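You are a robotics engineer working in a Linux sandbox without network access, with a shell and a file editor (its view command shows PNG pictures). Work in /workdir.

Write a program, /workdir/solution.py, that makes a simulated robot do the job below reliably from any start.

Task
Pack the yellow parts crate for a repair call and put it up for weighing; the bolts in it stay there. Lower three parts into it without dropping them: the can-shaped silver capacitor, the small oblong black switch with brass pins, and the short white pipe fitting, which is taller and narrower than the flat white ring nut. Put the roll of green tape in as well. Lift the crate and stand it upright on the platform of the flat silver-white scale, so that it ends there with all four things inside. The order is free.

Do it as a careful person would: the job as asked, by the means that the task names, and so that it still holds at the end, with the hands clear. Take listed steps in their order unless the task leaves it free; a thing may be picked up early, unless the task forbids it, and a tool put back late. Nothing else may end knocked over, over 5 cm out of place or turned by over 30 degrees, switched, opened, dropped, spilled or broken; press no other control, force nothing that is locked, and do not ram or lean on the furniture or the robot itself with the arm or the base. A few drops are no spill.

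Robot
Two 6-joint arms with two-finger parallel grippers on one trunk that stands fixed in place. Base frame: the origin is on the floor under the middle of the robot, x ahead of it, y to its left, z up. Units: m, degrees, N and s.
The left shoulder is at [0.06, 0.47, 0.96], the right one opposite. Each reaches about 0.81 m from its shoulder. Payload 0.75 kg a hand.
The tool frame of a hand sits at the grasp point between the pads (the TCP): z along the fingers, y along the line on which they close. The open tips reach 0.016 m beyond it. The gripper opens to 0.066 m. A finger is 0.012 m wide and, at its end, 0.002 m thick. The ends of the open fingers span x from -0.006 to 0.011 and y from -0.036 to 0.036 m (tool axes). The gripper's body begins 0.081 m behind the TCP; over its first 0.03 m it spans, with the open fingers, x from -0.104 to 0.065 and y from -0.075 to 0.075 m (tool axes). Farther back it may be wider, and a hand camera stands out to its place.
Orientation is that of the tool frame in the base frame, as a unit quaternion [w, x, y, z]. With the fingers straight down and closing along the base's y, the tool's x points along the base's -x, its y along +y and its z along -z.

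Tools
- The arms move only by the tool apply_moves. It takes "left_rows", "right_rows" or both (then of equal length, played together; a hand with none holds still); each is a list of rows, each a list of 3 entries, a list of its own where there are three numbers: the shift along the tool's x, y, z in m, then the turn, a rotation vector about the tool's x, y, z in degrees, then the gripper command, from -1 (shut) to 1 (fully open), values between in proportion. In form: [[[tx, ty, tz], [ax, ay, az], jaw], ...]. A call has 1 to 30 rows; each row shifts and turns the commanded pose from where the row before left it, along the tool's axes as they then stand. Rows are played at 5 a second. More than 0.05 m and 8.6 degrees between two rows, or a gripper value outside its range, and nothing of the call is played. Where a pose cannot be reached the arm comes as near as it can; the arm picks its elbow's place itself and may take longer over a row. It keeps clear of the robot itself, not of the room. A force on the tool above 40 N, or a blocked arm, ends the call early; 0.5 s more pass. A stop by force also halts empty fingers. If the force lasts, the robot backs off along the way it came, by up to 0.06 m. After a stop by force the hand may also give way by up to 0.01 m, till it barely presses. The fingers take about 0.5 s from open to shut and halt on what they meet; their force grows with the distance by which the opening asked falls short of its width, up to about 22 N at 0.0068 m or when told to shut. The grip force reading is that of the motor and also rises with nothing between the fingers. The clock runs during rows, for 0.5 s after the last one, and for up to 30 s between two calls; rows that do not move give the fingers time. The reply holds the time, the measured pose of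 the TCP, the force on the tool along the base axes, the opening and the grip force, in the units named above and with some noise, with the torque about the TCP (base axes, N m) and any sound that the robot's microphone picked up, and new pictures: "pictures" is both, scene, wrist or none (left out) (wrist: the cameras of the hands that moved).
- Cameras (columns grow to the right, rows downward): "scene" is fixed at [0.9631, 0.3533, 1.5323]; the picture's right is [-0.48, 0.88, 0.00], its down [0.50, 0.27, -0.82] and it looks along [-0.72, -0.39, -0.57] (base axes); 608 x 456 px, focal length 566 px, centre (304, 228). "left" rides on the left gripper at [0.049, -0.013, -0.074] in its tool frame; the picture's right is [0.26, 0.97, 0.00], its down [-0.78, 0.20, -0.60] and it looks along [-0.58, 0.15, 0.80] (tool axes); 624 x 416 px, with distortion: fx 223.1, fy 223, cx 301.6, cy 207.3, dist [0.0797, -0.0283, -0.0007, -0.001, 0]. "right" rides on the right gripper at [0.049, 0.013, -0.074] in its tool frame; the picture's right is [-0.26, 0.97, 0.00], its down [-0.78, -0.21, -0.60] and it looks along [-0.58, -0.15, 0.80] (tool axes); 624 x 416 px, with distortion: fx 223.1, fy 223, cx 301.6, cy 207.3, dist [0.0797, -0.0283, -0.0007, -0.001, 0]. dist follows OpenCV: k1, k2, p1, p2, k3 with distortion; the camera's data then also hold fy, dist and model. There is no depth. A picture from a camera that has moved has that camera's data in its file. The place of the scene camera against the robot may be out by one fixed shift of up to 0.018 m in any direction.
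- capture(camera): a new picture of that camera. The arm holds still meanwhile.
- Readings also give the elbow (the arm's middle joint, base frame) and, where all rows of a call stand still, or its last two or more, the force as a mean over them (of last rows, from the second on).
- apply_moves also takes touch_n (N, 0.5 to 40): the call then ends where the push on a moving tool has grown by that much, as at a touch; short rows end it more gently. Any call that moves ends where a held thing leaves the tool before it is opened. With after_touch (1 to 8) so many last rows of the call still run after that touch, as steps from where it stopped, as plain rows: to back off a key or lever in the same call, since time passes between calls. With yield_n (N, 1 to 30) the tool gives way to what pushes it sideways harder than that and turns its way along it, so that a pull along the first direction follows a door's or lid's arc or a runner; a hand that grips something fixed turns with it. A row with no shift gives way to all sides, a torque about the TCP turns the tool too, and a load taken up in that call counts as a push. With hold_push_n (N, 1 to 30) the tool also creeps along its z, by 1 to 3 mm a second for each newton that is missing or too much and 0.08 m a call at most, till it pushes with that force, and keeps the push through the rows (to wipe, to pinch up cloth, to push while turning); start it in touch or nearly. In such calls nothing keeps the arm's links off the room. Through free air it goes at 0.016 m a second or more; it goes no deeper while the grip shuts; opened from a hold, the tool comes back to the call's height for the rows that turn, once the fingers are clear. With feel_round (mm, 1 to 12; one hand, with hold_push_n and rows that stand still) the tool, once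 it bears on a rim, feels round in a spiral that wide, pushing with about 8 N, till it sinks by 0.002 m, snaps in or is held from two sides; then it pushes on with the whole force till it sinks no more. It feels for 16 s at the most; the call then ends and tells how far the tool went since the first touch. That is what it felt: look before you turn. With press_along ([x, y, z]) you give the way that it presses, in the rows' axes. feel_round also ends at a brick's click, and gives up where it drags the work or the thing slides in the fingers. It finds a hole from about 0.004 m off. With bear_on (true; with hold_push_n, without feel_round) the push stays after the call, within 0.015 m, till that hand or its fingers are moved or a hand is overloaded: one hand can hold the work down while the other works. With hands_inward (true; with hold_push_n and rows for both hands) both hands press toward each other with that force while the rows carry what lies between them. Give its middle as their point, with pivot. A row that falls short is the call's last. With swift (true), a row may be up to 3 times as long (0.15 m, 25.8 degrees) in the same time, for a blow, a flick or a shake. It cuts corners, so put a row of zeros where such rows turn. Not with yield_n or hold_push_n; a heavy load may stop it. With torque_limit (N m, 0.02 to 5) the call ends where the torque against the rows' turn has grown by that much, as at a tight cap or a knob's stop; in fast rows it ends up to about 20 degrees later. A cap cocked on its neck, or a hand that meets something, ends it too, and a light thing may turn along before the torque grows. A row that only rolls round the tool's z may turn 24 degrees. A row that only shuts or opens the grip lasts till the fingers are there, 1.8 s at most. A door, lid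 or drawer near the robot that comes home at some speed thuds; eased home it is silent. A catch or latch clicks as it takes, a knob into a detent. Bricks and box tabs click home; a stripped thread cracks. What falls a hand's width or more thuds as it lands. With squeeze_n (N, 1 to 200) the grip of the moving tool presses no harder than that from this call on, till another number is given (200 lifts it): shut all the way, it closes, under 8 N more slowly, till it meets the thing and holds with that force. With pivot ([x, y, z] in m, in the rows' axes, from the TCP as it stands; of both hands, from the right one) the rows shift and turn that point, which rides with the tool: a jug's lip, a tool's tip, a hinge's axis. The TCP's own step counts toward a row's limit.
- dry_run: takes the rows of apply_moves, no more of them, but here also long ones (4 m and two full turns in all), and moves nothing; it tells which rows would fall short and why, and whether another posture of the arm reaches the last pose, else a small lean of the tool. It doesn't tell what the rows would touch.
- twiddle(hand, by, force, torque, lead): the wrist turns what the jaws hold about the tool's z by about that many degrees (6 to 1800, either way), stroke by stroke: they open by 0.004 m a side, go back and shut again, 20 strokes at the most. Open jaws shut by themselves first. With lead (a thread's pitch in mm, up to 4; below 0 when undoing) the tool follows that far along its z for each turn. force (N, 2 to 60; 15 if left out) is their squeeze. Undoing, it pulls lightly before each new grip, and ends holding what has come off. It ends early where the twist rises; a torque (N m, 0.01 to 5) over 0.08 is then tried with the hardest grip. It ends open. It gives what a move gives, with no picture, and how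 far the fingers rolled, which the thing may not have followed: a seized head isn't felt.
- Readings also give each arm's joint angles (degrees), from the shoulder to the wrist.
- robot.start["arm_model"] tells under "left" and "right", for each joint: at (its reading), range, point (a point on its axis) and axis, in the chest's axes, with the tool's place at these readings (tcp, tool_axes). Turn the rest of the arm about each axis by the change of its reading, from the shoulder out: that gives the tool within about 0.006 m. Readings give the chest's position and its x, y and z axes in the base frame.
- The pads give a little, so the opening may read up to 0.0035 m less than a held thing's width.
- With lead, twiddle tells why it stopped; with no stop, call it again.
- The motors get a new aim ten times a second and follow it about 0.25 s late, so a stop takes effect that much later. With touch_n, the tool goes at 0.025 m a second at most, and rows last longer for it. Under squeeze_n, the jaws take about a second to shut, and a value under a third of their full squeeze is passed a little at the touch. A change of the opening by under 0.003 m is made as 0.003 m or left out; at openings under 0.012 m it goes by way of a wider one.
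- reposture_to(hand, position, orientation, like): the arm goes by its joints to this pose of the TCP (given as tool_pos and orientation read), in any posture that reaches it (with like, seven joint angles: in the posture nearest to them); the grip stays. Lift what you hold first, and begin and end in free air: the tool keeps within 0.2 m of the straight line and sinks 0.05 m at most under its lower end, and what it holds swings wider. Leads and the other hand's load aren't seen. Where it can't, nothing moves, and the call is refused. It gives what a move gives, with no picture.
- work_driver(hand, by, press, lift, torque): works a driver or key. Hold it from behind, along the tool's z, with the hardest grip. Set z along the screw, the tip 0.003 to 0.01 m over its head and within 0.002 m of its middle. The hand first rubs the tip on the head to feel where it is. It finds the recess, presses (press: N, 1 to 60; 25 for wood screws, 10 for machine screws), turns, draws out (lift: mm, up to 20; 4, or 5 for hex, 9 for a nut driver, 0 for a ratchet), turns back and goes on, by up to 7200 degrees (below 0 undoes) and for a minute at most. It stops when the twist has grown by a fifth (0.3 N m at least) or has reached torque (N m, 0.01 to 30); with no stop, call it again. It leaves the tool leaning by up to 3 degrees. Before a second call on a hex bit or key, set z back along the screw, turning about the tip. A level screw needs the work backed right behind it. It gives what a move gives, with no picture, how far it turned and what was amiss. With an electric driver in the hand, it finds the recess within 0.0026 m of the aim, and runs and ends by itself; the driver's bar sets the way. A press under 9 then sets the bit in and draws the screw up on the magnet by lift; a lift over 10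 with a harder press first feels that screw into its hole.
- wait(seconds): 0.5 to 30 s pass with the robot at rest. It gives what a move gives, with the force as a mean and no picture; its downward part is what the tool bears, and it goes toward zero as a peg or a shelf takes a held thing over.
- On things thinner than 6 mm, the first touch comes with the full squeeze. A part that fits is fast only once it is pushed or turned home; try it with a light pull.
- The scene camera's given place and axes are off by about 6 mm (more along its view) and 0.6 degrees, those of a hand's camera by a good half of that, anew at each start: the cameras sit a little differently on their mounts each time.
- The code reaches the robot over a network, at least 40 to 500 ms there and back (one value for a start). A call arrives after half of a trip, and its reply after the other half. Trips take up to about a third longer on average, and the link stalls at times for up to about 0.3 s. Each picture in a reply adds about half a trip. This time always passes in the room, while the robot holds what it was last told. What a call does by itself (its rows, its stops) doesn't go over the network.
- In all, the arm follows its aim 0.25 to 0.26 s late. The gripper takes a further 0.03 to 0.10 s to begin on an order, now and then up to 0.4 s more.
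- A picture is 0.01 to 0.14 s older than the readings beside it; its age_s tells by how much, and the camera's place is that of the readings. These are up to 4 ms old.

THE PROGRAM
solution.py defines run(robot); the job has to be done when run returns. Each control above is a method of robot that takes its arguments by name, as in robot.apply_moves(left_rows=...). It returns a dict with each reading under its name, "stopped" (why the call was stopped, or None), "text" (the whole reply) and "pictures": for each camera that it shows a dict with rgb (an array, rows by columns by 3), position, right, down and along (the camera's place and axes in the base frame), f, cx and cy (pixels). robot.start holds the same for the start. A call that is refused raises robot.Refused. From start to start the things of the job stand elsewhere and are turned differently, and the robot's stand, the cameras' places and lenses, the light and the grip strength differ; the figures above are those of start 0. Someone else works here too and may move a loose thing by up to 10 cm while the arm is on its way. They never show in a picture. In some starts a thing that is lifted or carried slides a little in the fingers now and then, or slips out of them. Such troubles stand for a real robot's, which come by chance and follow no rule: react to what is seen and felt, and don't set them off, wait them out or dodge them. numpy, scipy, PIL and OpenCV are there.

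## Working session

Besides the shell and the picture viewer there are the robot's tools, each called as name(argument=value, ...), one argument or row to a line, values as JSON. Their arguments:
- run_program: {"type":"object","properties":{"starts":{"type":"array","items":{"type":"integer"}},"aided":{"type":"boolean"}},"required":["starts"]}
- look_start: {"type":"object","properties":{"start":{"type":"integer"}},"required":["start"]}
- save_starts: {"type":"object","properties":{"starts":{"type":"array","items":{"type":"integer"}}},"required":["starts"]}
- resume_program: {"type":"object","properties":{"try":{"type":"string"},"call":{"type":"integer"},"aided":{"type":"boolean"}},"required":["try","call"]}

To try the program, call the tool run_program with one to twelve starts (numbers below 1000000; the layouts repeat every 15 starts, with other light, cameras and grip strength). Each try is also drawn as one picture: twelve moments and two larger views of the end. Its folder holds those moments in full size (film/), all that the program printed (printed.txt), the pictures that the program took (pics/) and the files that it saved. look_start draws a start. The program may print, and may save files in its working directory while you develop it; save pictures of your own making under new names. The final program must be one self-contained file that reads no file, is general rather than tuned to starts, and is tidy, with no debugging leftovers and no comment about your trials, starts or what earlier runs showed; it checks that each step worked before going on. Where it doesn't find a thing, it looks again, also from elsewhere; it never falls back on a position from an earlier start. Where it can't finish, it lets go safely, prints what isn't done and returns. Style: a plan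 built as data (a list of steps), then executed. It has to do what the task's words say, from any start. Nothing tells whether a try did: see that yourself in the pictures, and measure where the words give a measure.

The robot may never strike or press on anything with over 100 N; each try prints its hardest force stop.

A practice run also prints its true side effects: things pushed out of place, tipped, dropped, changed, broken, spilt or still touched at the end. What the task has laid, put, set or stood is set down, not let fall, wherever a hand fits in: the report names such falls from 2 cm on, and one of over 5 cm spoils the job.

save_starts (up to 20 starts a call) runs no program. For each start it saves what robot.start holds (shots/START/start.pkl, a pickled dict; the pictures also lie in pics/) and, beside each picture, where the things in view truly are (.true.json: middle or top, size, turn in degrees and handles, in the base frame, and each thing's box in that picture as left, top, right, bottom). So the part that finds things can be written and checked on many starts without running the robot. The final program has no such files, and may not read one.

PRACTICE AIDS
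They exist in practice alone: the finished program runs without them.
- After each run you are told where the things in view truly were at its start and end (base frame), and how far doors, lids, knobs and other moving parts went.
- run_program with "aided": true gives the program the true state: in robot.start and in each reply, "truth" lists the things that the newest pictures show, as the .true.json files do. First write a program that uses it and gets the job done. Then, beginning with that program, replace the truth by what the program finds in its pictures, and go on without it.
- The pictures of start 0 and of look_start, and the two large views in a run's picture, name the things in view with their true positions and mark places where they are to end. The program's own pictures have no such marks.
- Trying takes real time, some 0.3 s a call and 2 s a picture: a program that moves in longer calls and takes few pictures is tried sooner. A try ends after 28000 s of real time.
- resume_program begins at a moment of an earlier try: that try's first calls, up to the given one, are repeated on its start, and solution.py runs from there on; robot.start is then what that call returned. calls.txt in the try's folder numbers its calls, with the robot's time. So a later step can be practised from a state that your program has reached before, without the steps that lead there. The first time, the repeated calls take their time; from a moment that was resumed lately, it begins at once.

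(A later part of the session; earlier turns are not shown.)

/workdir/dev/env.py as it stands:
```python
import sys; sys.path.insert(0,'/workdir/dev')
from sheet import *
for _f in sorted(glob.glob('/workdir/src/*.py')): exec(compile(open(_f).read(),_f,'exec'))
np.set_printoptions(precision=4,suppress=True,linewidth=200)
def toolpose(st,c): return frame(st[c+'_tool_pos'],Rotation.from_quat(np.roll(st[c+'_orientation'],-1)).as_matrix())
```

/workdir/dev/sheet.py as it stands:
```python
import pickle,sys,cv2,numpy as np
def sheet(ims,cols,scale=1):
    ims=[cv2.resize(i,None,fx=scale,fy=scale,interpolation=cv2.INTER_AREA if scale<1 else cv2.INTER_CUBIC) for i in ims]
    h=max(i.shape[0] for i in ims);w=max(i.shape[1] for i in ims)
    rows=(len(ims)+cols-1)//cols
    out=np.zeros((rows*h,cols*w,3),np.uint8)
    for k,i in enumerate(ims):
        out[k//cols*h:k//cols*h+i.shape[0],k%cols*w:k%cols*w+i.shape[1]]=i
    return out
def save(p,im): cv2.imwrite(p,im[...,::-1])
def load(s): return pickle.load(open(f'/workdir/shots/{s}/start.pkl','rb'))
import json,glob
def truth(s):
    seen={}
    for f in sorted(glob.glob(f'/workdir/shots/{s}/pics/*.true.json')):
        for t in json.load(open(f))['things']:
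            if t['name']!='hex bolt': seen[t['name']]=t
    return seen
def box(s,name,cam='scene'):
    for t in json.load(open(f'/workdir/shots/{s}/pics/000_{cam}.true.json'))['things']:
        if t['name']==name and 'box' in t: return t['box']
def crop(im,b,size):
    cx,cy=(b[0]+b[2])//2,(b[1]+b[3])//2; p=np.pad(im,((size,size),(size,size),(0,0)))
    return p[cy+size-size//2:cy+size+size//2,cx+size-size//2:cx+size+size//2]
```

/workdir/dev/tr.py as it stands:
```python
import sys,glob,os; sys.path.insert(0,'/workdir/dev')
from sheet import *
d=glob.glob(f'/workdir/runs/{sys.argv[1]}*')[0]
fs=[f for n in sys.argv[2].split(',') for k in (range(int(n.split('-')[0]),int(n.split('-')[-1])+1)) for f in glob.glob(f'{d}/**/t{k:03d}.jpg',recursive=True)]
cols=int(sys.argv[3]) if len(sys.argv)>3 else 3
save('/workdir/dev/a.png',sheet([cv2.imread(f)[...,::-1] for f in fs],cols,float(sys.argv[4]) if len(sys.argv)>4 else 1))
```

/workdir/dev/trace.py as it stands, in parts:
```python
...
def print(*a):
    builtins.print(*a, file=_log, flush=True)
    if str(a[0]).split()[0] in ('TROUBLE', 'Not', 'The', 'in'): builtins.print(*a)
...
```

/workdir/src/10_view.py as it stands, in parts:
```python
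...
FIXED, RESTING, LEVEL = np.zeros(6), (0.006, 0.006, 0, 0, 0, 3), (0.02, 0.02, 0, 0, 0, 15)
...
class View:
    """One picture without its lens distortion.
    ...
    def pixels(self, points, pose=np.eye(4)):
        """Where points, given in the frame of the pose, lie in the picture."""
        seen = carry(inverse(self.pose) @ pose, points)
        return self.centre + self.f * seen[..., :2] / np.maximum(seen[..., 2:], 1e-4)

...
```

run_program(
  starts=[1,2,3,5],
)

```text
start 1: the program ran to its end; ended at 308 s after 127 calls; force stops 0; side effects: none; picture: runs/010_start1/film.png
truly, at the start (base frame, m): run capacitor middle [0.415, 0.216, 0.909], turned -41.0 degrees; parts bin middle [0.352, -0.032, 0.922], turned -4.0 degrees; pressure switch middle [0.492, 0.162, 0.873], turned 111.0 degrees; union tailpiece middle [0.472, -0.382, 0.881], turned 125.0 degrees; insulating tape middle [0.337, -0.36, 0.869], turned -178.0 degrees; kitchen scale pan top [0.55, -0.032, 0.878], turned 0.0 degrees; hex bolt middle [0.32, -0.095, 0.869], turned -22.0 degrees; hex bolt middle [0.378, -0.106, 0.869], turned -8.0 degrees; hex bolt middle [0.326, -0.056, 0.869], turned -2.0 degrees; hex bolt middle [0.373, -0.056, 0.869], turned -2.0 degrees; hex bolt middle [0.325, -0.007, 0.869], turned -14.0 degrees; hex bolt middle [0.38, -0.018, 0.869], turned -9.0 degrees; long nut driver middle [0.548, 0.437, 0.871], turned -90.0 degrees; hex bolt middle [0.327, 0.033, 0.869], turned 8.0 degrees; hex bolt middle [0.382, 0.031, 0.869], turned 20.0 degrees; kitchen scale middle [0.55, -0.05, 0.869], turned 0.0 degrees
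truly, at the end (base frame, m): run capacitor middle [0.539, -0.012, 0.901], turned -33.0 degrees; parts bin middle [0.551, -0.007, 0.94], turned 0.0 degrees; pressure switch middle [0.587, -0.025, 0.897], turned 39.0 degrees; union tailpiece middle [0.532, -0.086, 0.916], turned -11.0 degrees; insulating tape middle [0.588, -0.086, 0.891], turned -171.0 degrees; kitchen scale pan top [0.55, -0.032, 0.878], turned 0.0 degrees; long nut driver middle [0.548, 0.437, 0.871], turned -90.0 degrees
truly, parts that move: kitchen scale tare button slides from 0 (shut) to 2 (open) mm: -0 at the start, -0 to -0 on the way, -0 at the end; puller spindle slides from -60 (shut) to 2 (open) mm: 0 at the start, 0 to 0 on the way, 0 at the end; upper puller jaw turns from -6 (shut) to 28 (open) degrees: 19.3 at the start, 19.3 to 19.3 on the way, 19.3 at the end; front puller jaw turns from -6 (shut) to 28 (open) degrees: -1.2 at the start, -1.2 to -1.2 on the way, -1.2 at the end
in place? [199.6  30.9  17.3   0.3   0.1   4.4]
in place? [0.9 0.2 2.2 0.6 0.2 0.1]
The packed crate stands on the scale.

start 2: the program ran to its end; ended at 368 s after 142 calls; force stops 1, the hardest at 40 N; side effects: none; picture: runs/010_start2/film.png
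truly, at the start (base frame, m): run capacitor middle [0.379, 0.166, 0.909], turned 30.0 degrees; parts bin middle [0.354, -0.056, 0.922], turned -13.0 degrees; pressure switch middle [0.45, 0.254, 0.873], turned 36.0 degrees; union tailpiece middle [0.421, -0.388, 0.881], turned -52.0 degrees; insulating tape middle [0.37, -0.243, 0.869], turned 28.0 degrees; kitchen scale pan top [0.55, -0.032, 0.878], turned 0.0 degrees; hex bolt middle [0.313, -0.114, 0.869], turned -30.0 degrees; hex bolt middle [0.339, 0.012, 0.869], turned 0.0 degrees; hex bolt middle [0.325, -0.076, 0.869], turned -10.0 degrees; hex bolt middle [0.369, -0.133, 0.869], turned -17.0 degrees; hex bolt middle [0.331, -0.027, 0.869], turned -23.0 degrees; hex bolt middle [0.371, -0.083, 0.869], turned -11.0 degrees; hex bolt middle [0.392, 0.002, 0.869], turned 11.0 degrees; hex bolt middle [0.383, -0.046, 0.869], turned -18.0 degrees; kitchen scale middle [0.55, -0.05, 0.869], turned 0.0 degrees
truly, at the end (base frame, m): run capacitor middle [0.364, -0.019, 0.913], turned 19.0 degrees; parts bin middle [0.354, -0.056, 0.922], turned -13.0 degrees; pressure switch middle [0.367, -0.062, 0.88], turned 171.0 degrees; union tailpiece middle [0.335, -0.124, 0.901], turned -87.0 degrees; insulating tape middle [0.365, -0.138, 0.877], turned -36.0 degrees; kitchen scale pan top [0.55, -0.032, 0.878], turned 0.0 degrees; hex bolt middle [0.339, 0.012, 0.869], turned 0.0 degrees; hex bolt middle [0.331, -0.027, 0.869], turned -23.0 degrees; hex bolt middle [0.313, -0.114, 0.869], turned -31.0 degrees; hex bolt middle [0.325, -0.076, 0.869], turned -10.0 degrees; hex bolt middle [0.395, -0.003, 0.868], turned -5.0 degrees; hex bolt middle [0.37, -0.133, 0.869], turned -17.0 degrees; kitchen scale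 middle [0.55, -0.05, 0.869], turned 0.0 degrees; kitchen scale tare button middle [0.605, -0.136, 0.879], slid to -0.0 (shut 0.0, open 0.002)
truly, parts that move: kitchen scale tare button slides from 0 (shut) to 2 (open) mm: -0 at the start, -0 to -0 on the way, -0 at the end
in place? [197.9  54.1  18.8   0.3   0.4  12.7]
TROUBLE stand the crate on the scale: stopped in row 8 (left hand): the force on the tool passed its limit at 40 N (the readings are from after the stop) (hand on the other arm); the commanded pose is now the measured one
in place? [197.6  54.5  18.8   0.    0.   12.5]
TROUBLE stand the crate on the scale: the crate has been moved
in place? [197.8  54.1  18.7   0.4   0.3  12.8]
TROUBLE stand the crate on the scale: the crate has been moved
in place? [197.6  54.1  18.6   0.4   0.3  12.7]
TROUBLE stand the crate on the scale: the crate has been moved
Not done: stand the crate on the scale

start 3: the program ran to its end; ended at 313 s after 123 calls; force stops 0; side effects: none; picture: runs/010_start3/film.png
truly, at the start (base frame, m): run capacitor middle [0.36, 0.114, 0.909], turned -131.0 degrees; parts bin middle [0.37, -0.05, 0.922], turned 0.0 degrees; pressure switch middle [0.477, 0.253, 0.873], turned 149.0 degrees; union tailpiece middle [0.511, -0.322, 0.881], turned -20.0 degrees; insulating tape middle [0.355, -0.351, 0.869], turned -2.0 degrees; kitchen scale pan top [0.55, -0.032, 0.878], turned 0.0 degrees; hex bolt middle [0.343, -0.116, 0.869], turned -18.0 degrees; hex bolt middle [0.346, -0.076, 0.869], turned 2.0 degrees; hex bolt middle [0.341, -0.027, 0.869], turned -10.0 degrees; hex bolt middle [0.401, -0.122, 0.869], turned -4.0 degrees; hex bolt middle [0.392, -0.073, 0.869], turned 2.0 degrees; hex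 bolt middle [0.34, 0.013, 0.869], turned 13.0 degrees; hex bolt middle [0.397, -0.034, 0.869], turned -5.0 degrees; long nut driver middle [0.548, 0.437, 0.871], turned -90.0 degrees; kitchen scale middle [0.55, -0.05, 0.869], turned 0.0 degrees
truly, at the end (base frame, m): run capacitor middle [0.539, 0.035, 0.931], turned -136.0 degrees; parts bin middle [0.55, -0.004, 0.94], turned 0.0 degrees; pressure switch middle [0.567, -0.009, 0.898], turned 173.0 degrees; union tailpiece middle [0.521, -0.077, 0.916], turned 66.0 degrees; insulating tape middle [0.561, -0.085, 0.897], turned -18.0 degrees; kitchen scale pan top [0.55, -0.032, 0.878], turned 0.0 degrees
truly, parts that move: kitchen scale tare button slides from 0 (shut) to 2 (open) mm: -0 at the start, -0 to -0 on the way, -0 at the end; shaft seal box lid turns from 0 (shut) to 150 (open) degrees: -0 at the start, -0 to -0 on the way, -0 at the end; upper puller jaw turns from -6 (shut) to 28 (open) degrees: 19.3 at the start, 19.3 to 19.3 on the way, 19.3 at the end; front puller jaw turns from -6 (shut) to 28 (open) degrees: -1.2 at the start, -1.2 to -1.2 on the way, -1.2 at the end; puller spindle slides from -60 (shut) to 2 (open) mm: 0 at the start, 0 to 0 on the way, 0 at the end
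in place? [183.   46.1  19.    0.5   0.    0.4]
in place? [1.8 3.  1.3 0.6 0.4 0.3]
The packed crate stands on the scale.

start 5: the program ran to its end; ended at 588 s after 275 calls; force stops 1, the hardest at 40 N; side effects: none; picture: runs/010_start5/film.png
truly, at the start (base frame, m): run capacitor middle [0.402, 0.085, 0.909], turned 65.0 degrees; parts bin middle [0.37, -0.1, 0.922], turned 0.0 degrees; pressure switch middle [0.534, 0.169, 0.873], turned 12.0 degrees; union tailpiece middle [0.427, -0.294, 0.881], turned -42.0 degrees; insulating tape middle [0.311, -0.398, 0.869], turned 48.0 degrees; kitchen scale pan top [0.55, -0.082, 0.878], turned 0.0 degrees; hex bolt middle [0.343, -0.165, 0.869], turned -18.0 degrees; hex bolt middle [0.346, -0.126, 0.869], turned 2.0 degrees; hex bolt middle [0.402, -0.172, 0.869], turned -4.0 degrees; hex bolt middle [0.392, -0.122, 0.869], turned 2.0 degrees; hex bolt middle [0.341, -0.077, 0.869], turned -10.0 degrees; hex bolt middle [0.397, -0.084, 0.869], turned -5.0 degrees; hex bolt middle [0.34, -0.037, 0.869], turned 13.0 degrees; hex bolt middle [0.395, -0.035, 0.869], turned 24.0 degrees; long nut driver middle [0.548, 0.387, 0.871], turned -90.0 degrees; kitchen scale middle [0.55, -0.1, 0.869], turned 0.0 degrees
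truly, at the end (base frame, m): run capacitor middle [0.404, 0.084, 0.909], turned 34.0 degrees; parts bin middle [0.545, 0.042, 0.937], turned -5.0 degrees; pressure switch middle [0.568, -0.003, 0.897], turned -4.0 degrees; union tailpiece middle [0.537, 0.016, 0.916], turned -14.0 degrees; insulating tape middle [0.581, 0.077, 0.888], turned 53.0 degrees; kitchen scale pan top [0.55, -0.082, 0.878], turned 0.0 degrees
truly, parts that move: kitchen scale tare button slides from 0 (shut) to 2 (open) mm: -0 at the start, -0 to -0 on the way, -0 at the end; shaft seal box lid turns from 0 (shut) to 150 (open) degrees: -0 at the start, -0 to -0 on the way, -0 at the end
TROUBLE put the switch into the crate: the crate is not where it was
TROUBLE put the switch into the crate: the crate is not where it was
TROUBLE put the capacitor into the crate: the fingers missed the capacitor
TROUBLE put the capacitor into the crate: the fingers missed the capacitor
TROUBLE put the capacitor into the crate: the fingers missed the capacitor
TROUBLE put the capacitor into the crate: the fingers missed the capacitor
TROUBLE put the capacitor into the crate: stopped in row 3 (left hand): the held thing left the tool; the commanded pose is now the measured one
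TROUBLE put the capacitor into the crate: the fingers missed the capacitor
TROUBLE put the capacitor into the crate: the capacitor is not where it was
TROUBLE put the capacitor into the crate: the capacitor is not where it was
in place? [177.5  61.9  16.9   0.9   0.1   2. ]
in place? [17.6 56.6  7.2  0.6  0.5  0.2]
TROUBLE stand the crate on the scale: the crate does not stand where it should
in place? [ 0.  57.2  8.   0.7  0.5  0.2]
in place? [19.  53.3  4.3  0.8  0.4  0.7]
TROUBLE stand the crate on the scale: the crate does not stand where it should
in place? [19.1 52.4  4.2  0.8  0.4  0.4]
TROUBLE stand the crate on the scale: the crate does not follow the hands
in place? [19.1 59.  10.4  0.7  0.7  3.2]
in place? [ 2.8 75.3 15.4  8.1  0.9  4.4]
TROUBLE stand the crate on the scale: the crate does not stand where it should
Not done: put the capacitor into the crate; stand the crate on the scale
```

```bash
cd /workdir && cut -c1-150 runs/010_start5/log.txt | head -120
```

```text
STEP find the crate
  1 large 0.96/1.00/1 [ 0.369 -0.082  0.86 ] 0 d [] c [-1.8  0.2 -6.8 -0.3 -0.3 -0. ] e [0. 0. 0. 0. 0. 0.]
  2 first 0.96/0.51/1 [ 0.363 -0.101  0.86 ] 0 d [ -7 -18   0   0   0   0] c [ 0.4  1.2 -7.7  3.7 -2.   0.3] e [0. 0. 0. 0. 0. 0.]
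  3 first 0.69/0.68/1 [ 0.367 -0.102  0.86 ] 0 d [ 4 -1  0  0  0  1] c [-2.8  0.7 -0.8 -0.5 -1.2 -0.4] e [0. 0. 0. 0. 0. 0.]
STEP look over the bench
  4 crate 0.94/1.00/1 [ 0.367 -0.102  0.86 ] 0 d [0 0 0 0 0 0] c [ -8.9 -15.3 -10.4  -0.6  -0.2   0.5] e [0. 0. 0. 0. 0. 0.]
  5 tape 0.96/1.00/1 [ 0.308 -0.398  0.86 ] 3 d [] c [0. 0. 0. 0. 0. 0.] e [ -8.9 -15.3 -10.4  -0.6  -0.2   0.5]
  6 fitting 0.97/0.93/1 [ 0.423 -0.292  0.86 ] 2 d [] c [0. 0. 0. 0. 0. 0.] e [ -8.9 -15.3 -10.4  -0.6  -0.2   0.5]
  7 capacitor 0.60/1.00/1 [0.396 0.084 0.86 ] 66 d [] c [0. 0. 0. 0. 0. 0.] e [ -8.9 -15.3 -10.4  -0.6  -0.2   0.5]
  8 switch 0.88/1.00/1 [0.521 0.169 0.86 ] 12 d [] c [0. 0. 0. 0. 0. 0.] e [ -8.9 -15.3 -10.4  -0.6  -0.2   0.5]
STEP find the scale
  9 large 0.99/1.00/1 [ 0.543 -0.099  0.86 ] 0 d [] c [0. 0. 0. 0. 0. 0.] e [ -8.9 -15.3 -10.4  -0.6  -0.2   0.5]
STEP put the switch into the crate
 10 switch 0.75/1.00/1 [0.53  0.167 0.86 ] 11 d [ 9 -2  0  0  0 -1] c [ 0.  -0.   1.5  0.1  0.   0. ] e [ 0.4  1.2 -7.7  3.7 -2.   0.3]
 11 capacitor none
grasp switch left 20.3
 12 aim 0.90/1.00/1 [0.526 0.166 0.86 ] 12 d [-5 -1  0  0  0  0] c [-0.  -0.   0.9 -0.4 -0.2  0. ] e [ 0.4  1.1 -6.1  3.8 -2.   0.4]
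gap switch 0.0275 [ 0.8 -1.8  6.3]
put 21.6 [ 19. -36.  26.]
 13 held 0.83/0.62/1 [ 0.38  -0.156  1.051] 2 d [-2 -4  5 -1  2  1] c [0. 0. 0. 0. 0. 0.] e [ 0.4  1.1 -5.2  3.4 -2.1  0.4]
 14 crate 0.97/0.12/1 [ 0.367 -0.1    0.86 ] 1 d [0 1 0 0 0 1] c [-0.1 -0.3 -0.9 -0.2  0.2 -0. ] e [ 0.4  1.1 -5.2  3.4 -2.1  0.4]
 15 crate2 0.81/0.13/1 [ 0.371 -0.1    0.86 ] 0 d [4 2 0 0 0 0] c [-0.3  0.1 -0.1 -0.  -0.5  0. ] e [ 0.4  1.1 -5.2  3.4 -2.1  0.4]
put 21.5 [ 17. -35.  24.]
 16 held 0.59/0.64/1 [ 0.386 -0.158  1.048] 4 d [ 1  2  0  2 -3  4] c [0. 0. 0. 0. 0. 0.] e [ 0.1  1.3 -5.3  3.4 -2.6  0.4]
 17 crate 0.97/0.12/1 [ 0.372 -0.101  0.86 ] -1 d [ 2 -1  0  0  0  0] c [-0.5  0.1 -0.1 -0.  -0.2  0. ] e [ 0.1  1.3 -5.3  3.4 -2.6  0.4]
 18 crate2 none
TROUBLE put the switch into the crate: the crate is not where it was
put 21.0 [ 19. -35.  24.]
 19 held 0.57/0.64/1 [ 0.385 -0.155  1.042] 4 d [-1  1  2 -1 -2  0] c [0. 0. 0. 0. 0. 0.] e [ 0.1  1.3 -5.3  3.4 -2.6  0.4]
 20 crate 0.92/0.12/1 [ 0.371 -0.101  0.86 ] 0 d [ 1 -1  0  0  0  0] c [-0.2  0.2 -0.2  0.  -0.1  0. ] e [ 0.1  1.3 -5.3  3.4 -2.6  0.4]
 21 crate2 none
TROUBLE put the switch into the crate: the crate is not where it was
put 22.6 [ 19. -34.  26.]
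 22 held 0.64/0.63/1 [ 0.385 -0.158  1.055] 6 d [ 0  1  0  3 -1  2] c [0. 0. 0. 0. 0. 0.] e [ 0.1  1.3 -5.3  3.4 -2.6  0.4]
 23 crate 1.00/0.18/1 [ 0.369 -0.1    0.86 ] 2 d [-2  0  0  0  0  2] c [ 0.4 -0.  -0.9 -0.2  0.4 -0.1] e [ 0.1  1.3 -5.3  3.4 -2.6  0.4]
down [ 0.2 -1.6  0.1]
 24 crate 0.94/0.40/1 [ 0.365 -0.098  0.86 ] 0 d [-3  2  0  0  0 -1] c [ 0.8 -0.5 -5.8  0.5  0.4  0.1] e [ 0.5  1.2 -6.2  3.2 -2.3  0.3]
 25 inside 0.72/1.00/1 [ 0.386 -0.135  0.866] 5 d [ 3 -8 -7 -9  2  1] c [-0.2  0.8  1.   0.1  0.  -0. ] e [  1.4   0.8 -12.    3.8  -1.9   0.4]
noted switch True [0.043 0.018 0.026] [ 0.021 -0.037  0.006]
STEP put the tape into the crate
 26 tape 1.00/1.00/1 [ 0.308 -0.394  0.86 ] 1 d [ 0  4  0  0  0 -2] c [ 0.  -0.  -1.   0.1  0.4 -0. ] e [-2.8  0.7 -0.8 -0.5 -1.2 -0.4]
 27 fitting none
grasp tape right 9.2
 28 aim 0.96/0.83/1 [ 0.308 -0.397  0.86 ] -2 d [ 0 -3  0  0  0 -3] c [ 0.   0.   1.7 -0.1  0.5  0. ] e [-2.8  0.7 -1.8 -0.4 -0.9 -0.4]
gap tape 0.0137 [ 0.6  0.4 -1.2]
put 8.9 [26. 41. 13.]
 29 held 0.99/0.56/1 [ 0.386 -0.056  1.022] 0 d [-2  1 -1  1  0 -1] c [0. 0. 0. 0. 0. 0.] e [-2.8  0.7 -0.1 -0.5 -0.4 -0.4]
 30 crate 0.98/0.31/1 [ 0.366 -0.101  0.86 ] 0 d [ 1 -3  0  0  0  0] c [-0.2  0.8 -1.6  0.  -0.8 -0. ] e [-2.8  0.7 -0.1 -0.5 -0.4 -0.4]
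down [0.9 1.7 1.1]
 31 crate 0.99/0.32/1 [ 0.366 -0.101  0.86 ] 1 d [-1  0  0  0  0  0] c [ 0.1 -0.1 -0.3  0.1  0.1 -0. ] e [-2.9  1.5 -1.7 -0.5 -1.2 -0.5]
 32 inside 0.89/1.00/1 [ 0.39  -0.057  0.87 ] 0 d [ 1 -1 -3  0  7 -1] c [-0.1  0.1  0.4  0.  -0.   0. ] e [-2.8  1.4 -2.  -0.3 -1.1 -0.5]
noted tape True [0.031 0.031 0.019] [0.025 0.043 0.01 ]
STEP put the capacitor into the crate
 33 capacitor 0.66/1.00/1 [0.394 0.082 0.86 ] 63 d [-2 -2  0  0  0 -3] c [ 0.1 -0.  -0.2 -0.5  0.5 -0. ] e [  1.4   0.8 -12.    3.8  -1.9   0.4]
grasp capacitor left 41.5
 34 aim 0.83/1.00/1 [0.392 0.091 0.86 ] 60 d [-2  9  0  0  0 -3] c [-0.1  0.   5.4  0.4  0.1 -0. ] e [  1.4   0.8 -12.3   3.3  -1.4   0.4]
gap capacitor 0.0 [ 0.9 -0.1 -1.2]
TROUBLE put the capacitor into the crate: the fingers missed the capacitor
 35 capacitor 0.68/1.00/1 [0.407 0.075 0.86 ] 166 d [ 15 -15   0   0   0 103] c [ 0.1  0.  -1.9 -0.8  0.8 -0. ] e [ 1.4  0.8 -6.8  3.7 -1.3  0.4]
grasp capacitor left 40.8
 36 aim 0.65/1.00/1 [0.407 0.086 0.86 ] -12 d [   1   11    0    0    0 -178] c [-0.1  0.   2.5  0.8 -0.3  0. ] e [ 1.4  0.8 -8.7  2.9 -0.5  0.4]
gap capacitor 0.0 [-1.7 -1.5 -1.1]
TROUBLE put the capacitor into the crate: the fingers missed the capacitor
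 37 capacitor 0.74/1.00/1 [0.409 0.072 0.86 ] -8 d [   1  -14    0    0    0 -174] c [ 0.  -0.  -4.7  0.3 -0.1  0. ] e [ 1.4  0.9 -6.2  3.8 -0.7  0.4]
grasp capacitor left 41.3
 38 aim 0.68/1.00/1 [0.408 0.081 0.86 ] 172 d [  0  10   0   0   0 180] c [-0.   0.1  3.2  0.4  0.1 -0. ] e [  1.4   0.8 -10.9   4.   -0.9   0.4]
gap capacitor 0.0 [-0.3 -0.9 -2.4]
TROUBLE put the capacitor into the crate: the fingers missed the capacitor
 39 capacitor 0.71/1.00/1 [0.411 0.056 0.86 ] 18 d [  3 -25   0   0   0  26] c [ 0.  -0.  -3.7  0.1 -0.4  0. ] e [ 1.4  0.9 -7.7  4.4 -0.8  0.4]
grasp capacitor left 41.5
 40 aim 0.69/1.00/1 [0.413 0.066 0.86 ] 19 d [ 2 10  0  0  0  1] c [-0.   0.   2.4  0.3  0.1 -0. ] e [  1.4   0.9 -11.4   4.5  -1.2   0.4]
gap capacitor 0.0 [-0.5  0.6 -0.7]
TROUBLE put the capacitor into the crate: the fingers missed the capacitor
STEP put the fitting into the crate
 41 fitting 1.00/1.00/1 [ 0.424 -0.292  0.86 ] 0 d [ 1  0  0  0  0 -2] c [-0.  -0.   0.4 -0.1  0.1  0. ] e [-2.8  1.4 -2.  -0.3 -1.1 -0.5]
grasp fitting right 13.2
 42 aim 1.00/0.81/1 [ 0.424 -0.293  0.86 ] 2 d [ 0 -2  0  0  0  2] c [ 0.  -0.   0.6 -0.4  0.3 -0. ] e [-2.8  1.4 -1.5 -0.4 -1.  -0.5]
gap fitting 0.009 [ 1.   0.5 -0.7]
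put 13.2 [ -9. -45.  32.]
 43 held 0.71/0.49/1 [ 0.356 -0.144  1.032] 20 d [ 0  2 -2  2 -2  0] c [0. 0. 0. 0. 0. 0.] e [-2.8  1.4 -1.  -0.8 -0.6 -0.5]
 44 crate 1.00/0.32/1 [ 0.366 -0.1    0.86 ] 0 d [1 1 0 0 0 0] c [-0.2 -0.2 -0.5  0.2 -0.6  0. ] e [-2.8  1.4 -1.  -0.8 -0.6 -0.5]
put 13.2 [-11. -45.  32.]
 45 held 0.66/0.48/1 [ 0.356 -0.146  1.037] 2 d [-1 -1  0 -1  1  0] c [0. 0. 0. 0. 0. 0.] e [-3.   1.2 -1.5 -0.7 -1.3 -0.5]
 46 crate 0.96/0.39/1 [ 0.366 -0.101  0.86 ] 0 d [0 0 0 0 0 0] c [ 0.1  0.  -0.1  0.1 -0.  -0. ] e [-3.   1.2 -1.5 -0.7 -1.3 -0.5]
down [-2.   1.2  1.5]
 47 crate 0.89/0.40/1 [ 0.366 -0.102  0.86 ] 1 d [ 0 -1  0  0  0  0] c [ 0.   0.3  0.6 -0.4 -0.3 -0. ] e [-2.9  1.2 -1.5 -0.6 -1.3 -0.5]
 48 inside 0.67/1.00/1 [ 0.355 -0.146  0.872] 2 d [ 2  0 -1 -3 -8  0] c [-0.2 -0.   0.2  0.   0.1 -0. ] e [-2.9  1.5 -0.9 -1.  -1.6 -0.5]
noted fitting True [0.034 0.034 0.042] [-0.011 -0.044  0.012]
STEP put the capacitor into the crate
 49 capacitor 0.71/1.00/1 [0.406 0.043 0.86 ] 35 d [ -8 -23   0   0   0  17] c [-0.  -0.  -2.4 -0.3 -0.5 -0. ] e [ 1.3  0.9 -9.1  4.8 -1.1  0.4]
grasp capacitor left 41.5
 50 aim 0.78/1.00/1 [0.409 0.053 0.86 ] 36 d [ 4 11  0  0  0  2] c [ 0.   0.1  1.7  0.4 -0.2 -0. ] e [  1.3   0.9 -11.4   4.5  -1.6   0.4]
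gap capacitor 0.0336 [-0.2 -1.3 -1.3]
TROUBLE put the capacitor into the crate: stopped in row 3 (left hand): the held thing left the tool; the commanded pose is now the measured one
 51 capacitor 0.74/1.00/1 [0.401 0.035 0.86 ] 41 d [ -8 -17   0   0   0  41] c [ 0.  -0.  -3.2 -0.3  0.2  0. ] e [ 1.3  0.9 -9.7  4.9 -1.8  0.4]
grasp capacitor left 43.6
 52 aim 0.66/1.00/1 [0.404 0.047 0.86 ] 36 d [ 3 11  0  0  0 -4] c [ 0.   0.   0.8 -0.1  0.1 -0. ] e [  1.4   0.9 -12.9   4.6  -1.6   0.4]
gap capacitor 0.0 [ 3.2  0.8 -0.2]
TROUBLE put the capacitor into the crate: the fingers missed the capacitor
 53 capacitor 0.67/0.69/1 [0.4   0.025 0.86 ] 39 d [ -4 -22   0   0   0  -1] c [ 0.  -0.  -0.5 -0.   0.1 -0. ] e [  1.4   0.9 -12.1   4.4  -1.5   0.4]
grasp capacitor left 54.6
 54 aim none
TROUBLE put the capacitor into the crate: the capacitor is not where it was
 55 capacitor 0.62/0.66/1 [0.4   0.024 0.86 ] 40 d [0 0 0 0 0 1] c [ 0.   0.  -0.6 -0.2  0.2  0. ] e [  1.4   0.9 -12.6   4.4  -1.4   0.4]
grasp capacitor left 51.0
 56 aim none
TROUBLE put the capacitor into the crate: the capacitor is not where it was
STEP stand the crate on the scale
 57 crate 0.93/1.00/1 [ 0.365 -0.113  0.861] -2 d [ -1 -11   1   1   0  -2] c [0. 0. 0. 0. 0. 0.] e [ -8.9 -15.3 -10.4  -0.6  -0.2   0.5]
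 58 scale 0.99/1.00/1 [ 0.543 -0.099  0.86 ] 0 d [0 0 0 0 0 0] c [0. 0. 0. 0. 0. 0.] e [ -8.9 -15.3 -10.4  -0.6  -0.2   0.5]
in place? [177.5  61.9  16.9   0.9   0.1   2. ]
pinch left 2.2 [-0.0728  0.0486  0.1075] 32
pinch right 0.0 [-0.0728 -0.0642  0.1071] 36
 59 crate 0.85/1.00/1 [ 0.365 -0.113  0.861] -2 d [0 0 0 0 0 0] c [0. 0. 0. 0. 0. 0.] e [ -8.9 -15.3 -10.4  -0.6  -0.2   0.5]
 60 crate 0.76/0.39/1 [ 0.365 -0.113  0.861] -2 d [0 0 0 0 0 0] c [ -1.2 -10.2   8.6  -0.3  -0.9  -0.2] e [  1.4   0.9 -13.2   4.3  -1.2   0.4]
 61 crate 0.91/0.48/1 [ 0.365 -0.113  0.861] -2 d [0 0 0 0 0 0] c [-3.6  3.3 -4.1  0.1 -0.3  0. ] e [-2.9  1.5 -0.9 -1.  -1.6 -0.5]
 62 crate 0.87/1.00/1 [ 0.365 -0.113  0.861] -2 d [0 0 0 0 0 0] c [0. 0. 0. 0. 0. 0.] e [ -8.9 -15.3 -10.4  -0.6  -0.2   0.5]
gaps [0.0032, 0.0032]
hands [array([-0.5, -0.5, -4.2,  0.3,  0.4,  0.1]), array([-2.6, -0.6, -3.8,  0.1,  1. , -0.3])] [0.0029, 0.0027]
hands [array([-0.3,  0.2, -1.1, -0. ,  0.3,  0. ]), array([-0.5,  0.1,  0.3, -0.4, -0.1, -0.1])] [0.0029, 0.0027]
```

View /workdir/runs/010_start5/film.png

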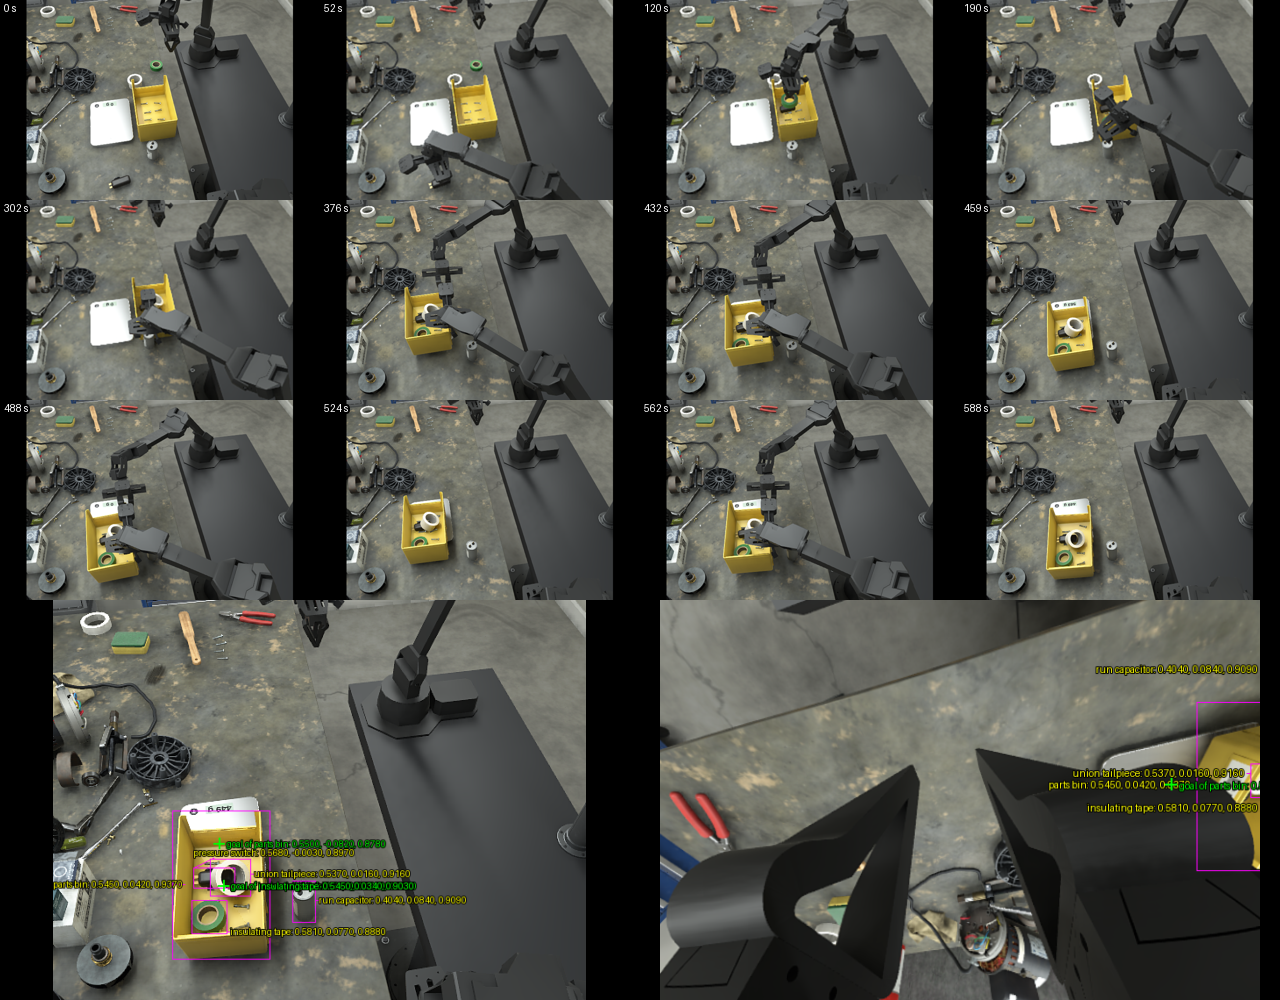

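```bash
cd /workdir && python3 dev/tr.py 010_start5 14,33,34,35,36,50 2 1; sed -n 121,150p runs/010_start5/log.txt | cut -c1-130
```

```text
 63 crate 0.82/1.00/1 [ 0.354 -0.052  0.898] 1 d [-8  0 -6 -1  4  1] c [0. 0. 0. 0. 0. 0.] e [ -8.9 -15.3 -10.4  -0.6  -0.2   0.5]
 64 scale 0.99/1.00/1 [ 0.543 -0.099  0.86 ] 0 d [0 0 0 0 0 0] c [0. 0. 0. 0. 0. 0.] e [ -8.9 -15.3 -10.4  -0.6  -0.2   0.5]
crate off [-8.2 -0.3 -6.9 -1.   3.7  0.6]
hands [array([ 0. ,  0.8,  0.5, -0.1, -0.1, -0. ]), array([ 0.9,  0.1,  1.8, -0.1,  0.1,  0.1])] [0.0032, 0.0027]
 65 crate 0.82/1.00/1 [ 0.362 -0.05   0.909] 0 d [-1  1  3  0  1  0] c [0. 0. 0. 0. 0. 0.] e [ -8.9 -15.3 -10.4  -0.6  -0.2   0.5]
 66 scale 0.99/1.00/1 [ 0.543 -0.099  0.86 ] 0 d [0 0 0 0 0 0] c [0. 0. 0. 0. 0. 0.] e [ -8.9 -15.3 -10.4  -0.6  -0.2   0.5]
crate off [-0.5  1.2  3.7 -0.1  0.8 -0.1]
hands [array([ 2.9, -0. ,  1.3,  0. ,  0.3, -0. ]), array([ 3.3, -1.1, -1.9,  0.2,  0.4, -0.3])] [0.0029, 0.0029]
 67 crate 0.64/1.00/1 [ 0.542 -0.05   0.9  ] 1 d [-4  1 -5  0  0  0] c [0. 0. 0. 0. 0. 0.] e [ -8.9 -15.3 -10.4  -0.6  -0.2   0.5]
 68 crate2 0.64/1.00/1 [ 0.542 -0.05   0.9  ] 1 d [-4  1 -5  0  0  0] c [0. 0. 0. 0. 0. 0.] e [ -8.9 -15.3 -10.4  -0.6  -0.2   0.5
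 69 scale 0.37/0.62/0 [ 0.676 -0.137  0.86 ] -41 d [133 -38   0   0   0 -41] c [0. 0. 0. 0. 0. 0.] e [ -8.9 -15.3 -10.4  -0.6  -0.
crate off [-1.1  0.2 -5.4  0.5  0.8  0.4]
hands [array([ 0. , -0.3, -5. ,  0.3,  0.6,  0.5]), array([-0.7,  0.1, -2.8, -0.2,  0.2,  0.1])] [0.0029, 0.0029]
 70 crate 0.62/1.00/1 [ 0.542 -0.054  0.884] 0 d [ 0 -4 -2 -2  0  0] c [0. 0. 0. 0. 0. 0.] e [ -8.9 -15.3 -10.4  -0.6  -0.2   0.5]
 71 crate2 0.64/1.00/1 [ 0.542 -0.052  0.885] 1 d [ 0 -1  0  0  0  0] c [0. 0. 0. 0. 0. 0.] e [ -8.9 -15.3 -10.4  -0.6  -0.2   0.5
 72 scale 0.44/0.44/0 [ 0.557 -0.223  0.86 ] -173 d [  14 -125    0    0    0 -173] c [0. 0. 0. 0. 0. 0.] e [ -8.9 -15.3 -10.4  -0
crate off [-0.7 -1.  -4.7  0.   0.   0.4]
hands [array([ 0.5, -0. ,  4.1, -0.3, -0.3, -0. ]), array([ 0.4, -0.1,  4.2, -0.1, -0.7, -0.1])] [0.0029, 0.0029]
 73 crate 0.67/1.00/1 [ 0.543 -0.055  0.873] 1 d [-1 -3 -6  0  0  0] c [0. 0. 0. 0. 0. 0.] e [ -8.9 -15.3 -10.4  -0.6  -0.2   0.5]
 74 crate2 0.67/1.00/1 [ 0.543 -0.055  0.873] 1 d [-1 -3 -6  0  0  0] c [0. 0. 0. 0. 0. 0.] e [ -8.9 -15.3 -10.4  -0.6  -0.2   0.5
 75 crate 0.95/1.00/1 [ 0.542 -0.056  0.871] 0 d [ 0 -2 -2  0  1  0] c [0. 0. 0. 0. 0. 0.] e [ -8.9 -15.3 -10.4  -0.6  -0.2   0.5]
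 76 scale 0.77/0.48/0 [ 0.525 -0.048  0.86 ] 0 d [-18  51   0   0   0   0] c [0. 0. 0. 0. 0. 0.] e [ -8.9 -15.3 -10.4  -0.6  -0.2 
in place? [17.6 56.6  7.2  0.6  0.5  0.2]
TROUBLE stand the crate on the scale: the crate does not stand where it should
 77 crate 0.95/1.00/1 [ 0.542 -0.057  0.87 ] 0 d [ 0 -1 -1  0  0  0] c [0. 0. 0. 0. 0. 0.] e [ -8.9 -15.3 -10.4  -0.6  -0.2   0.5]
 78 scale 0.60/0.43/0 [ 0.543 -0.048  0.86 ] 1 d [18  0  0  0  0  0] c [0. 0. 0. 0. 0. 0.] e [ -8.9 -15.3 -10.4  -0.6  -0.2   0.5]
in place? [ 0.  57.2  8.   0.7  0.5  0.2]
pinch left 1.3 [-0.0728  0.0574  0.1082] 28
pinch right 0.0 [-0.0728 -0.0642  0.1071] 34
 79 crate 0.70/1.00/1 [ 0.543 -0.057  0.87 ] 0 d [0 0 0 0 0 0] c [0. 0. 0. 0. 0. 0.] e [ -8.9 -15.3 -10.4  -0.6  -0.2   0.5]
```

View /workdir/dev/a.png

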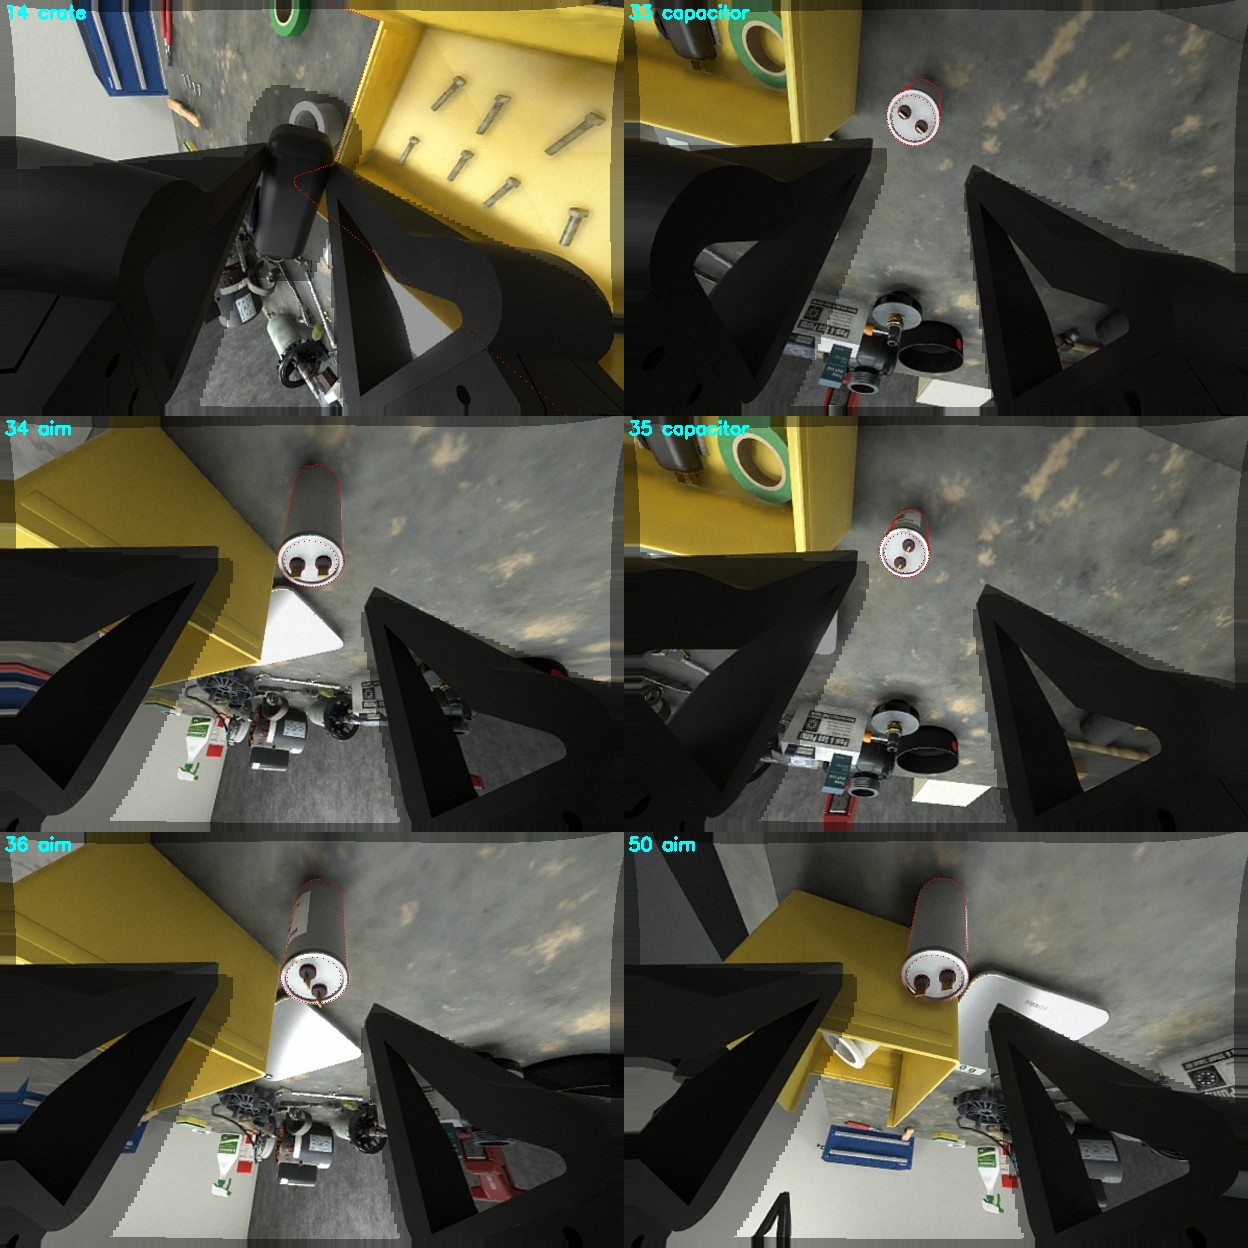

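```bash
cd /workdir && grep -n "" runs/010_start5/calls.txt | sed -n 62,92p | cut -c1-150
```

```text
62:62 148.2 s apply_moves
63:63 150.1 s apply_moves
64:64 150.2 s capture
65:65 152.5 s apply_moves
66:66 153.8 s apply_moves
67:67 155.5 s wait
68:68 156.7 s apply_moves
69:69 159.3 s apply_moves
70:70 162.1 s apply_moves
71:71 162.2 s capture
72:72 168.7 s apply_moves
73:73 170.6 s apply_moves
74:74 170.8 s capture
75:75 173.1 s apply_moves
76:76 174.3 s apply_moves
77:77 176.0 s wait
78:78 177.2 s apply_moves
79:79 179.8 s apply_moves
80:80 182.7 s apply_moves
81:81 182.9 s capture
82:82 189.6 s apply_moves
83:83 191.4 s apply_moves
84:84 191.6 s capture
85:85 193.8 s apply_moves
86:86 195.4 s apply_moves
87:87 197.0 s wait
88:88 198.3 s apply_moves
89:89 200.9 s apply_moves
90:90 204.0 s apply_moves
91:91 204.1 s capture
92:92 211.2 s apply_moves
```

```bash
cd /workdir && cat > solution.py <<'E'
import pickle, numpy as np
def run(robot):
    log=[]
    def go(rows):
        r=robot.apply_moves(left_rows=rows,pictures="both"); log.append(r); print(r['left_tool_pos'],r['left_orientation'],r['left_finger_gap'],[ (t['name'],t['centre']) for t in r.get('truth',[]) if 'capac' in t['name']])
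    z=[0,0,0]
    go([[z,z,1]]); go([[z,z,0.45]]); go([[z,z,0.2]]); go([[z,z,-0.1]])
    pickle.dump(log,open('log.pkl','wb'))
E
```

```text
(no output)
```

resume_program(
  try="010_start5",
  call=65,
  aided=true,
)

```text
start 5: the program ran to its end; ended at 157 s after 4 calls; force stops 0; side effects: capacitor is still touched; picture: runs/011_start5/film.png
truly, at the start (base frame, m): run capacitor middle [0.402, 0.085, 0.909], turned 65.0 degrees; parts bin middle [0.37, -0.1, 0.922], turned 0.0 degrees; pressure switch middle [0.534, 0.169, 0.873], turned 12.0 degrees; union tailpiece middle [0.427, -0.294, 0.881], turned -42.0 degrees; insulating tape middle [0.311, -0.398, 0.869], turned 48.0 degrees; kitchen scale pan top [0.55, -0.082, 0.878], turned 0.0 degrees; hex bolt middle [0.343, -0.165, 0.869], turned -18.0 degrees; hex bolt middle [0.346, -0.126, 0.869], turned 2.0 degrees; hex bolt middle [0.402, -0.172, 0.869], turned -4.0 degrees; hex bolt middle [0.392, -0.122, 0.869], turned 2.0 degrees; hex bolt middle [0.341, -0.077, 0.869], turned -10.0 degrees; hex bolt middle [0.397, -0.084, 0.869], turned -5.0 degrees; hex bolt middle [0.34, -0.037, 0.869], turned 13.0 degrees; hex bolt middle [0.395, -0.035, 0.869], turned 24.0 degrees; long nut driver middle [0.548, 0.387, 0.871], turned -90.0 degrees; kitchen scale middle [0.55, -0.1, 0.869], turned 0.0 degrees
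truly, at the end (base frame, m): run capacitor middle [0.4, 0.082, 0.91], turned 66.0 degrees; parts bin middle [0.369, -0.099, 0.922], turned 0.0 degrees; pressure switch middle [0.395, -0.14, 0.877], turned 6.0 degrees; union tailpiece middle [0.427, -0.294, 0.881], turned -42.0 degrees; insulating tape middle [0.394, -0.057, 0.881], turned 56.0 degrees; kitchen scale pan top [0.55, -0.082, 0.878], turned 0.0 degrees; hex bolt middle [0.338, -0.037, 0.869], turned 13.0 degrees; hex bolt middle [0.395, -0.083, 0.869], turned -4.0 degrees; hex bolt middle [0.34, -0.077, 0.869], turned -9.0 degrees; hex bolt middle [0.345, -0.124, 0.869], turned 8.0 degrees; kitchen scale middle [0.55, -0.1, 0.869], turned 0.0 degrees; hex bolt middle [0.342, -0.165, 0.869], turned -17.0 degrees; hex bolt middle [0.401, -0.171, 0.869], turned -3.0 degrees; kitchen scale tare button middle [0.605, -0.186, 0.879], slid to -0.0 (shut 0.0, open 0.002); worn shaft seal middle [0.764, 0.134, 0.912], turned -90.0 degrees; pump impeller middle [0.764, 0.134, 0.904], turned -90.0 degrees
truly, parts that move: kitchen scale tare button slides from 0 (shut) to 2 (open) mm: -0 at the start, -0 to -0 on the way, -0 at the end; shaft seal box lid turns from 0 (shut) to 150 (open) degrees: -0 at the start, -0 to -0 on the way, -0 at the end
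[0.3874, 0.0945, 0.947] [0.16, 0.387, 0.903, -0.1] 0.0659 [('run capacitor', [0.402, 0.085, 0.909])]
[0.3877, 0.0942, 0.9469] [0.16, 0.388, 0.902, -0.101] 0.0481 [('run capacitor', [0.402, 0.085, 0.909])]
[0.3884, 0.0947, 0.9463] [0.161, 0.387, 0.902, -0.101] 0.0401 [('run capacitor', [0.4, 0.083, 0.91])]
[0.3887, 0.0946, 0.9461] [0.161, 0.386, 0.903, -0.102] 0.0355 [('run capacitor', [0.4, 0.082, 0.91])]
```

```bash
cd /workdir/dev && python3 - <<'E'
from env import *
L=pickle.load(open('../runs/011_start5/log.pkl','rb'))
ims=[r['pictures']['left']['rgb'][60:360,150:470] for r in L]
s=L[0]['pictures']['scene']; v=View(s,s['position'],np.zeros(6),FIXED); u=v.pixels(np.array([[.4,.085,.93]]))[0].astype(int)
ims+=[cv2.resize(r['pictures']['scene']['rgb'][u[1]-50:u[1]+50,u[0]-53:u[0]+53],(320,300),interpolation=cv2.INTER_CUBIC) for r in L]
save('a.png',sheet(ims,4,1.2))
print(toolpose(L[0],'left'))
E
```

```text
[[-0.6495  0.7304  0.2114  0.3874]
 [ 0.6664  0.6807 -0.3042  0.0945]
 [-0.3661 -0.0567 -0.9289  0.947 ]
 [ 0.      0.      0.      1.    ]]
```

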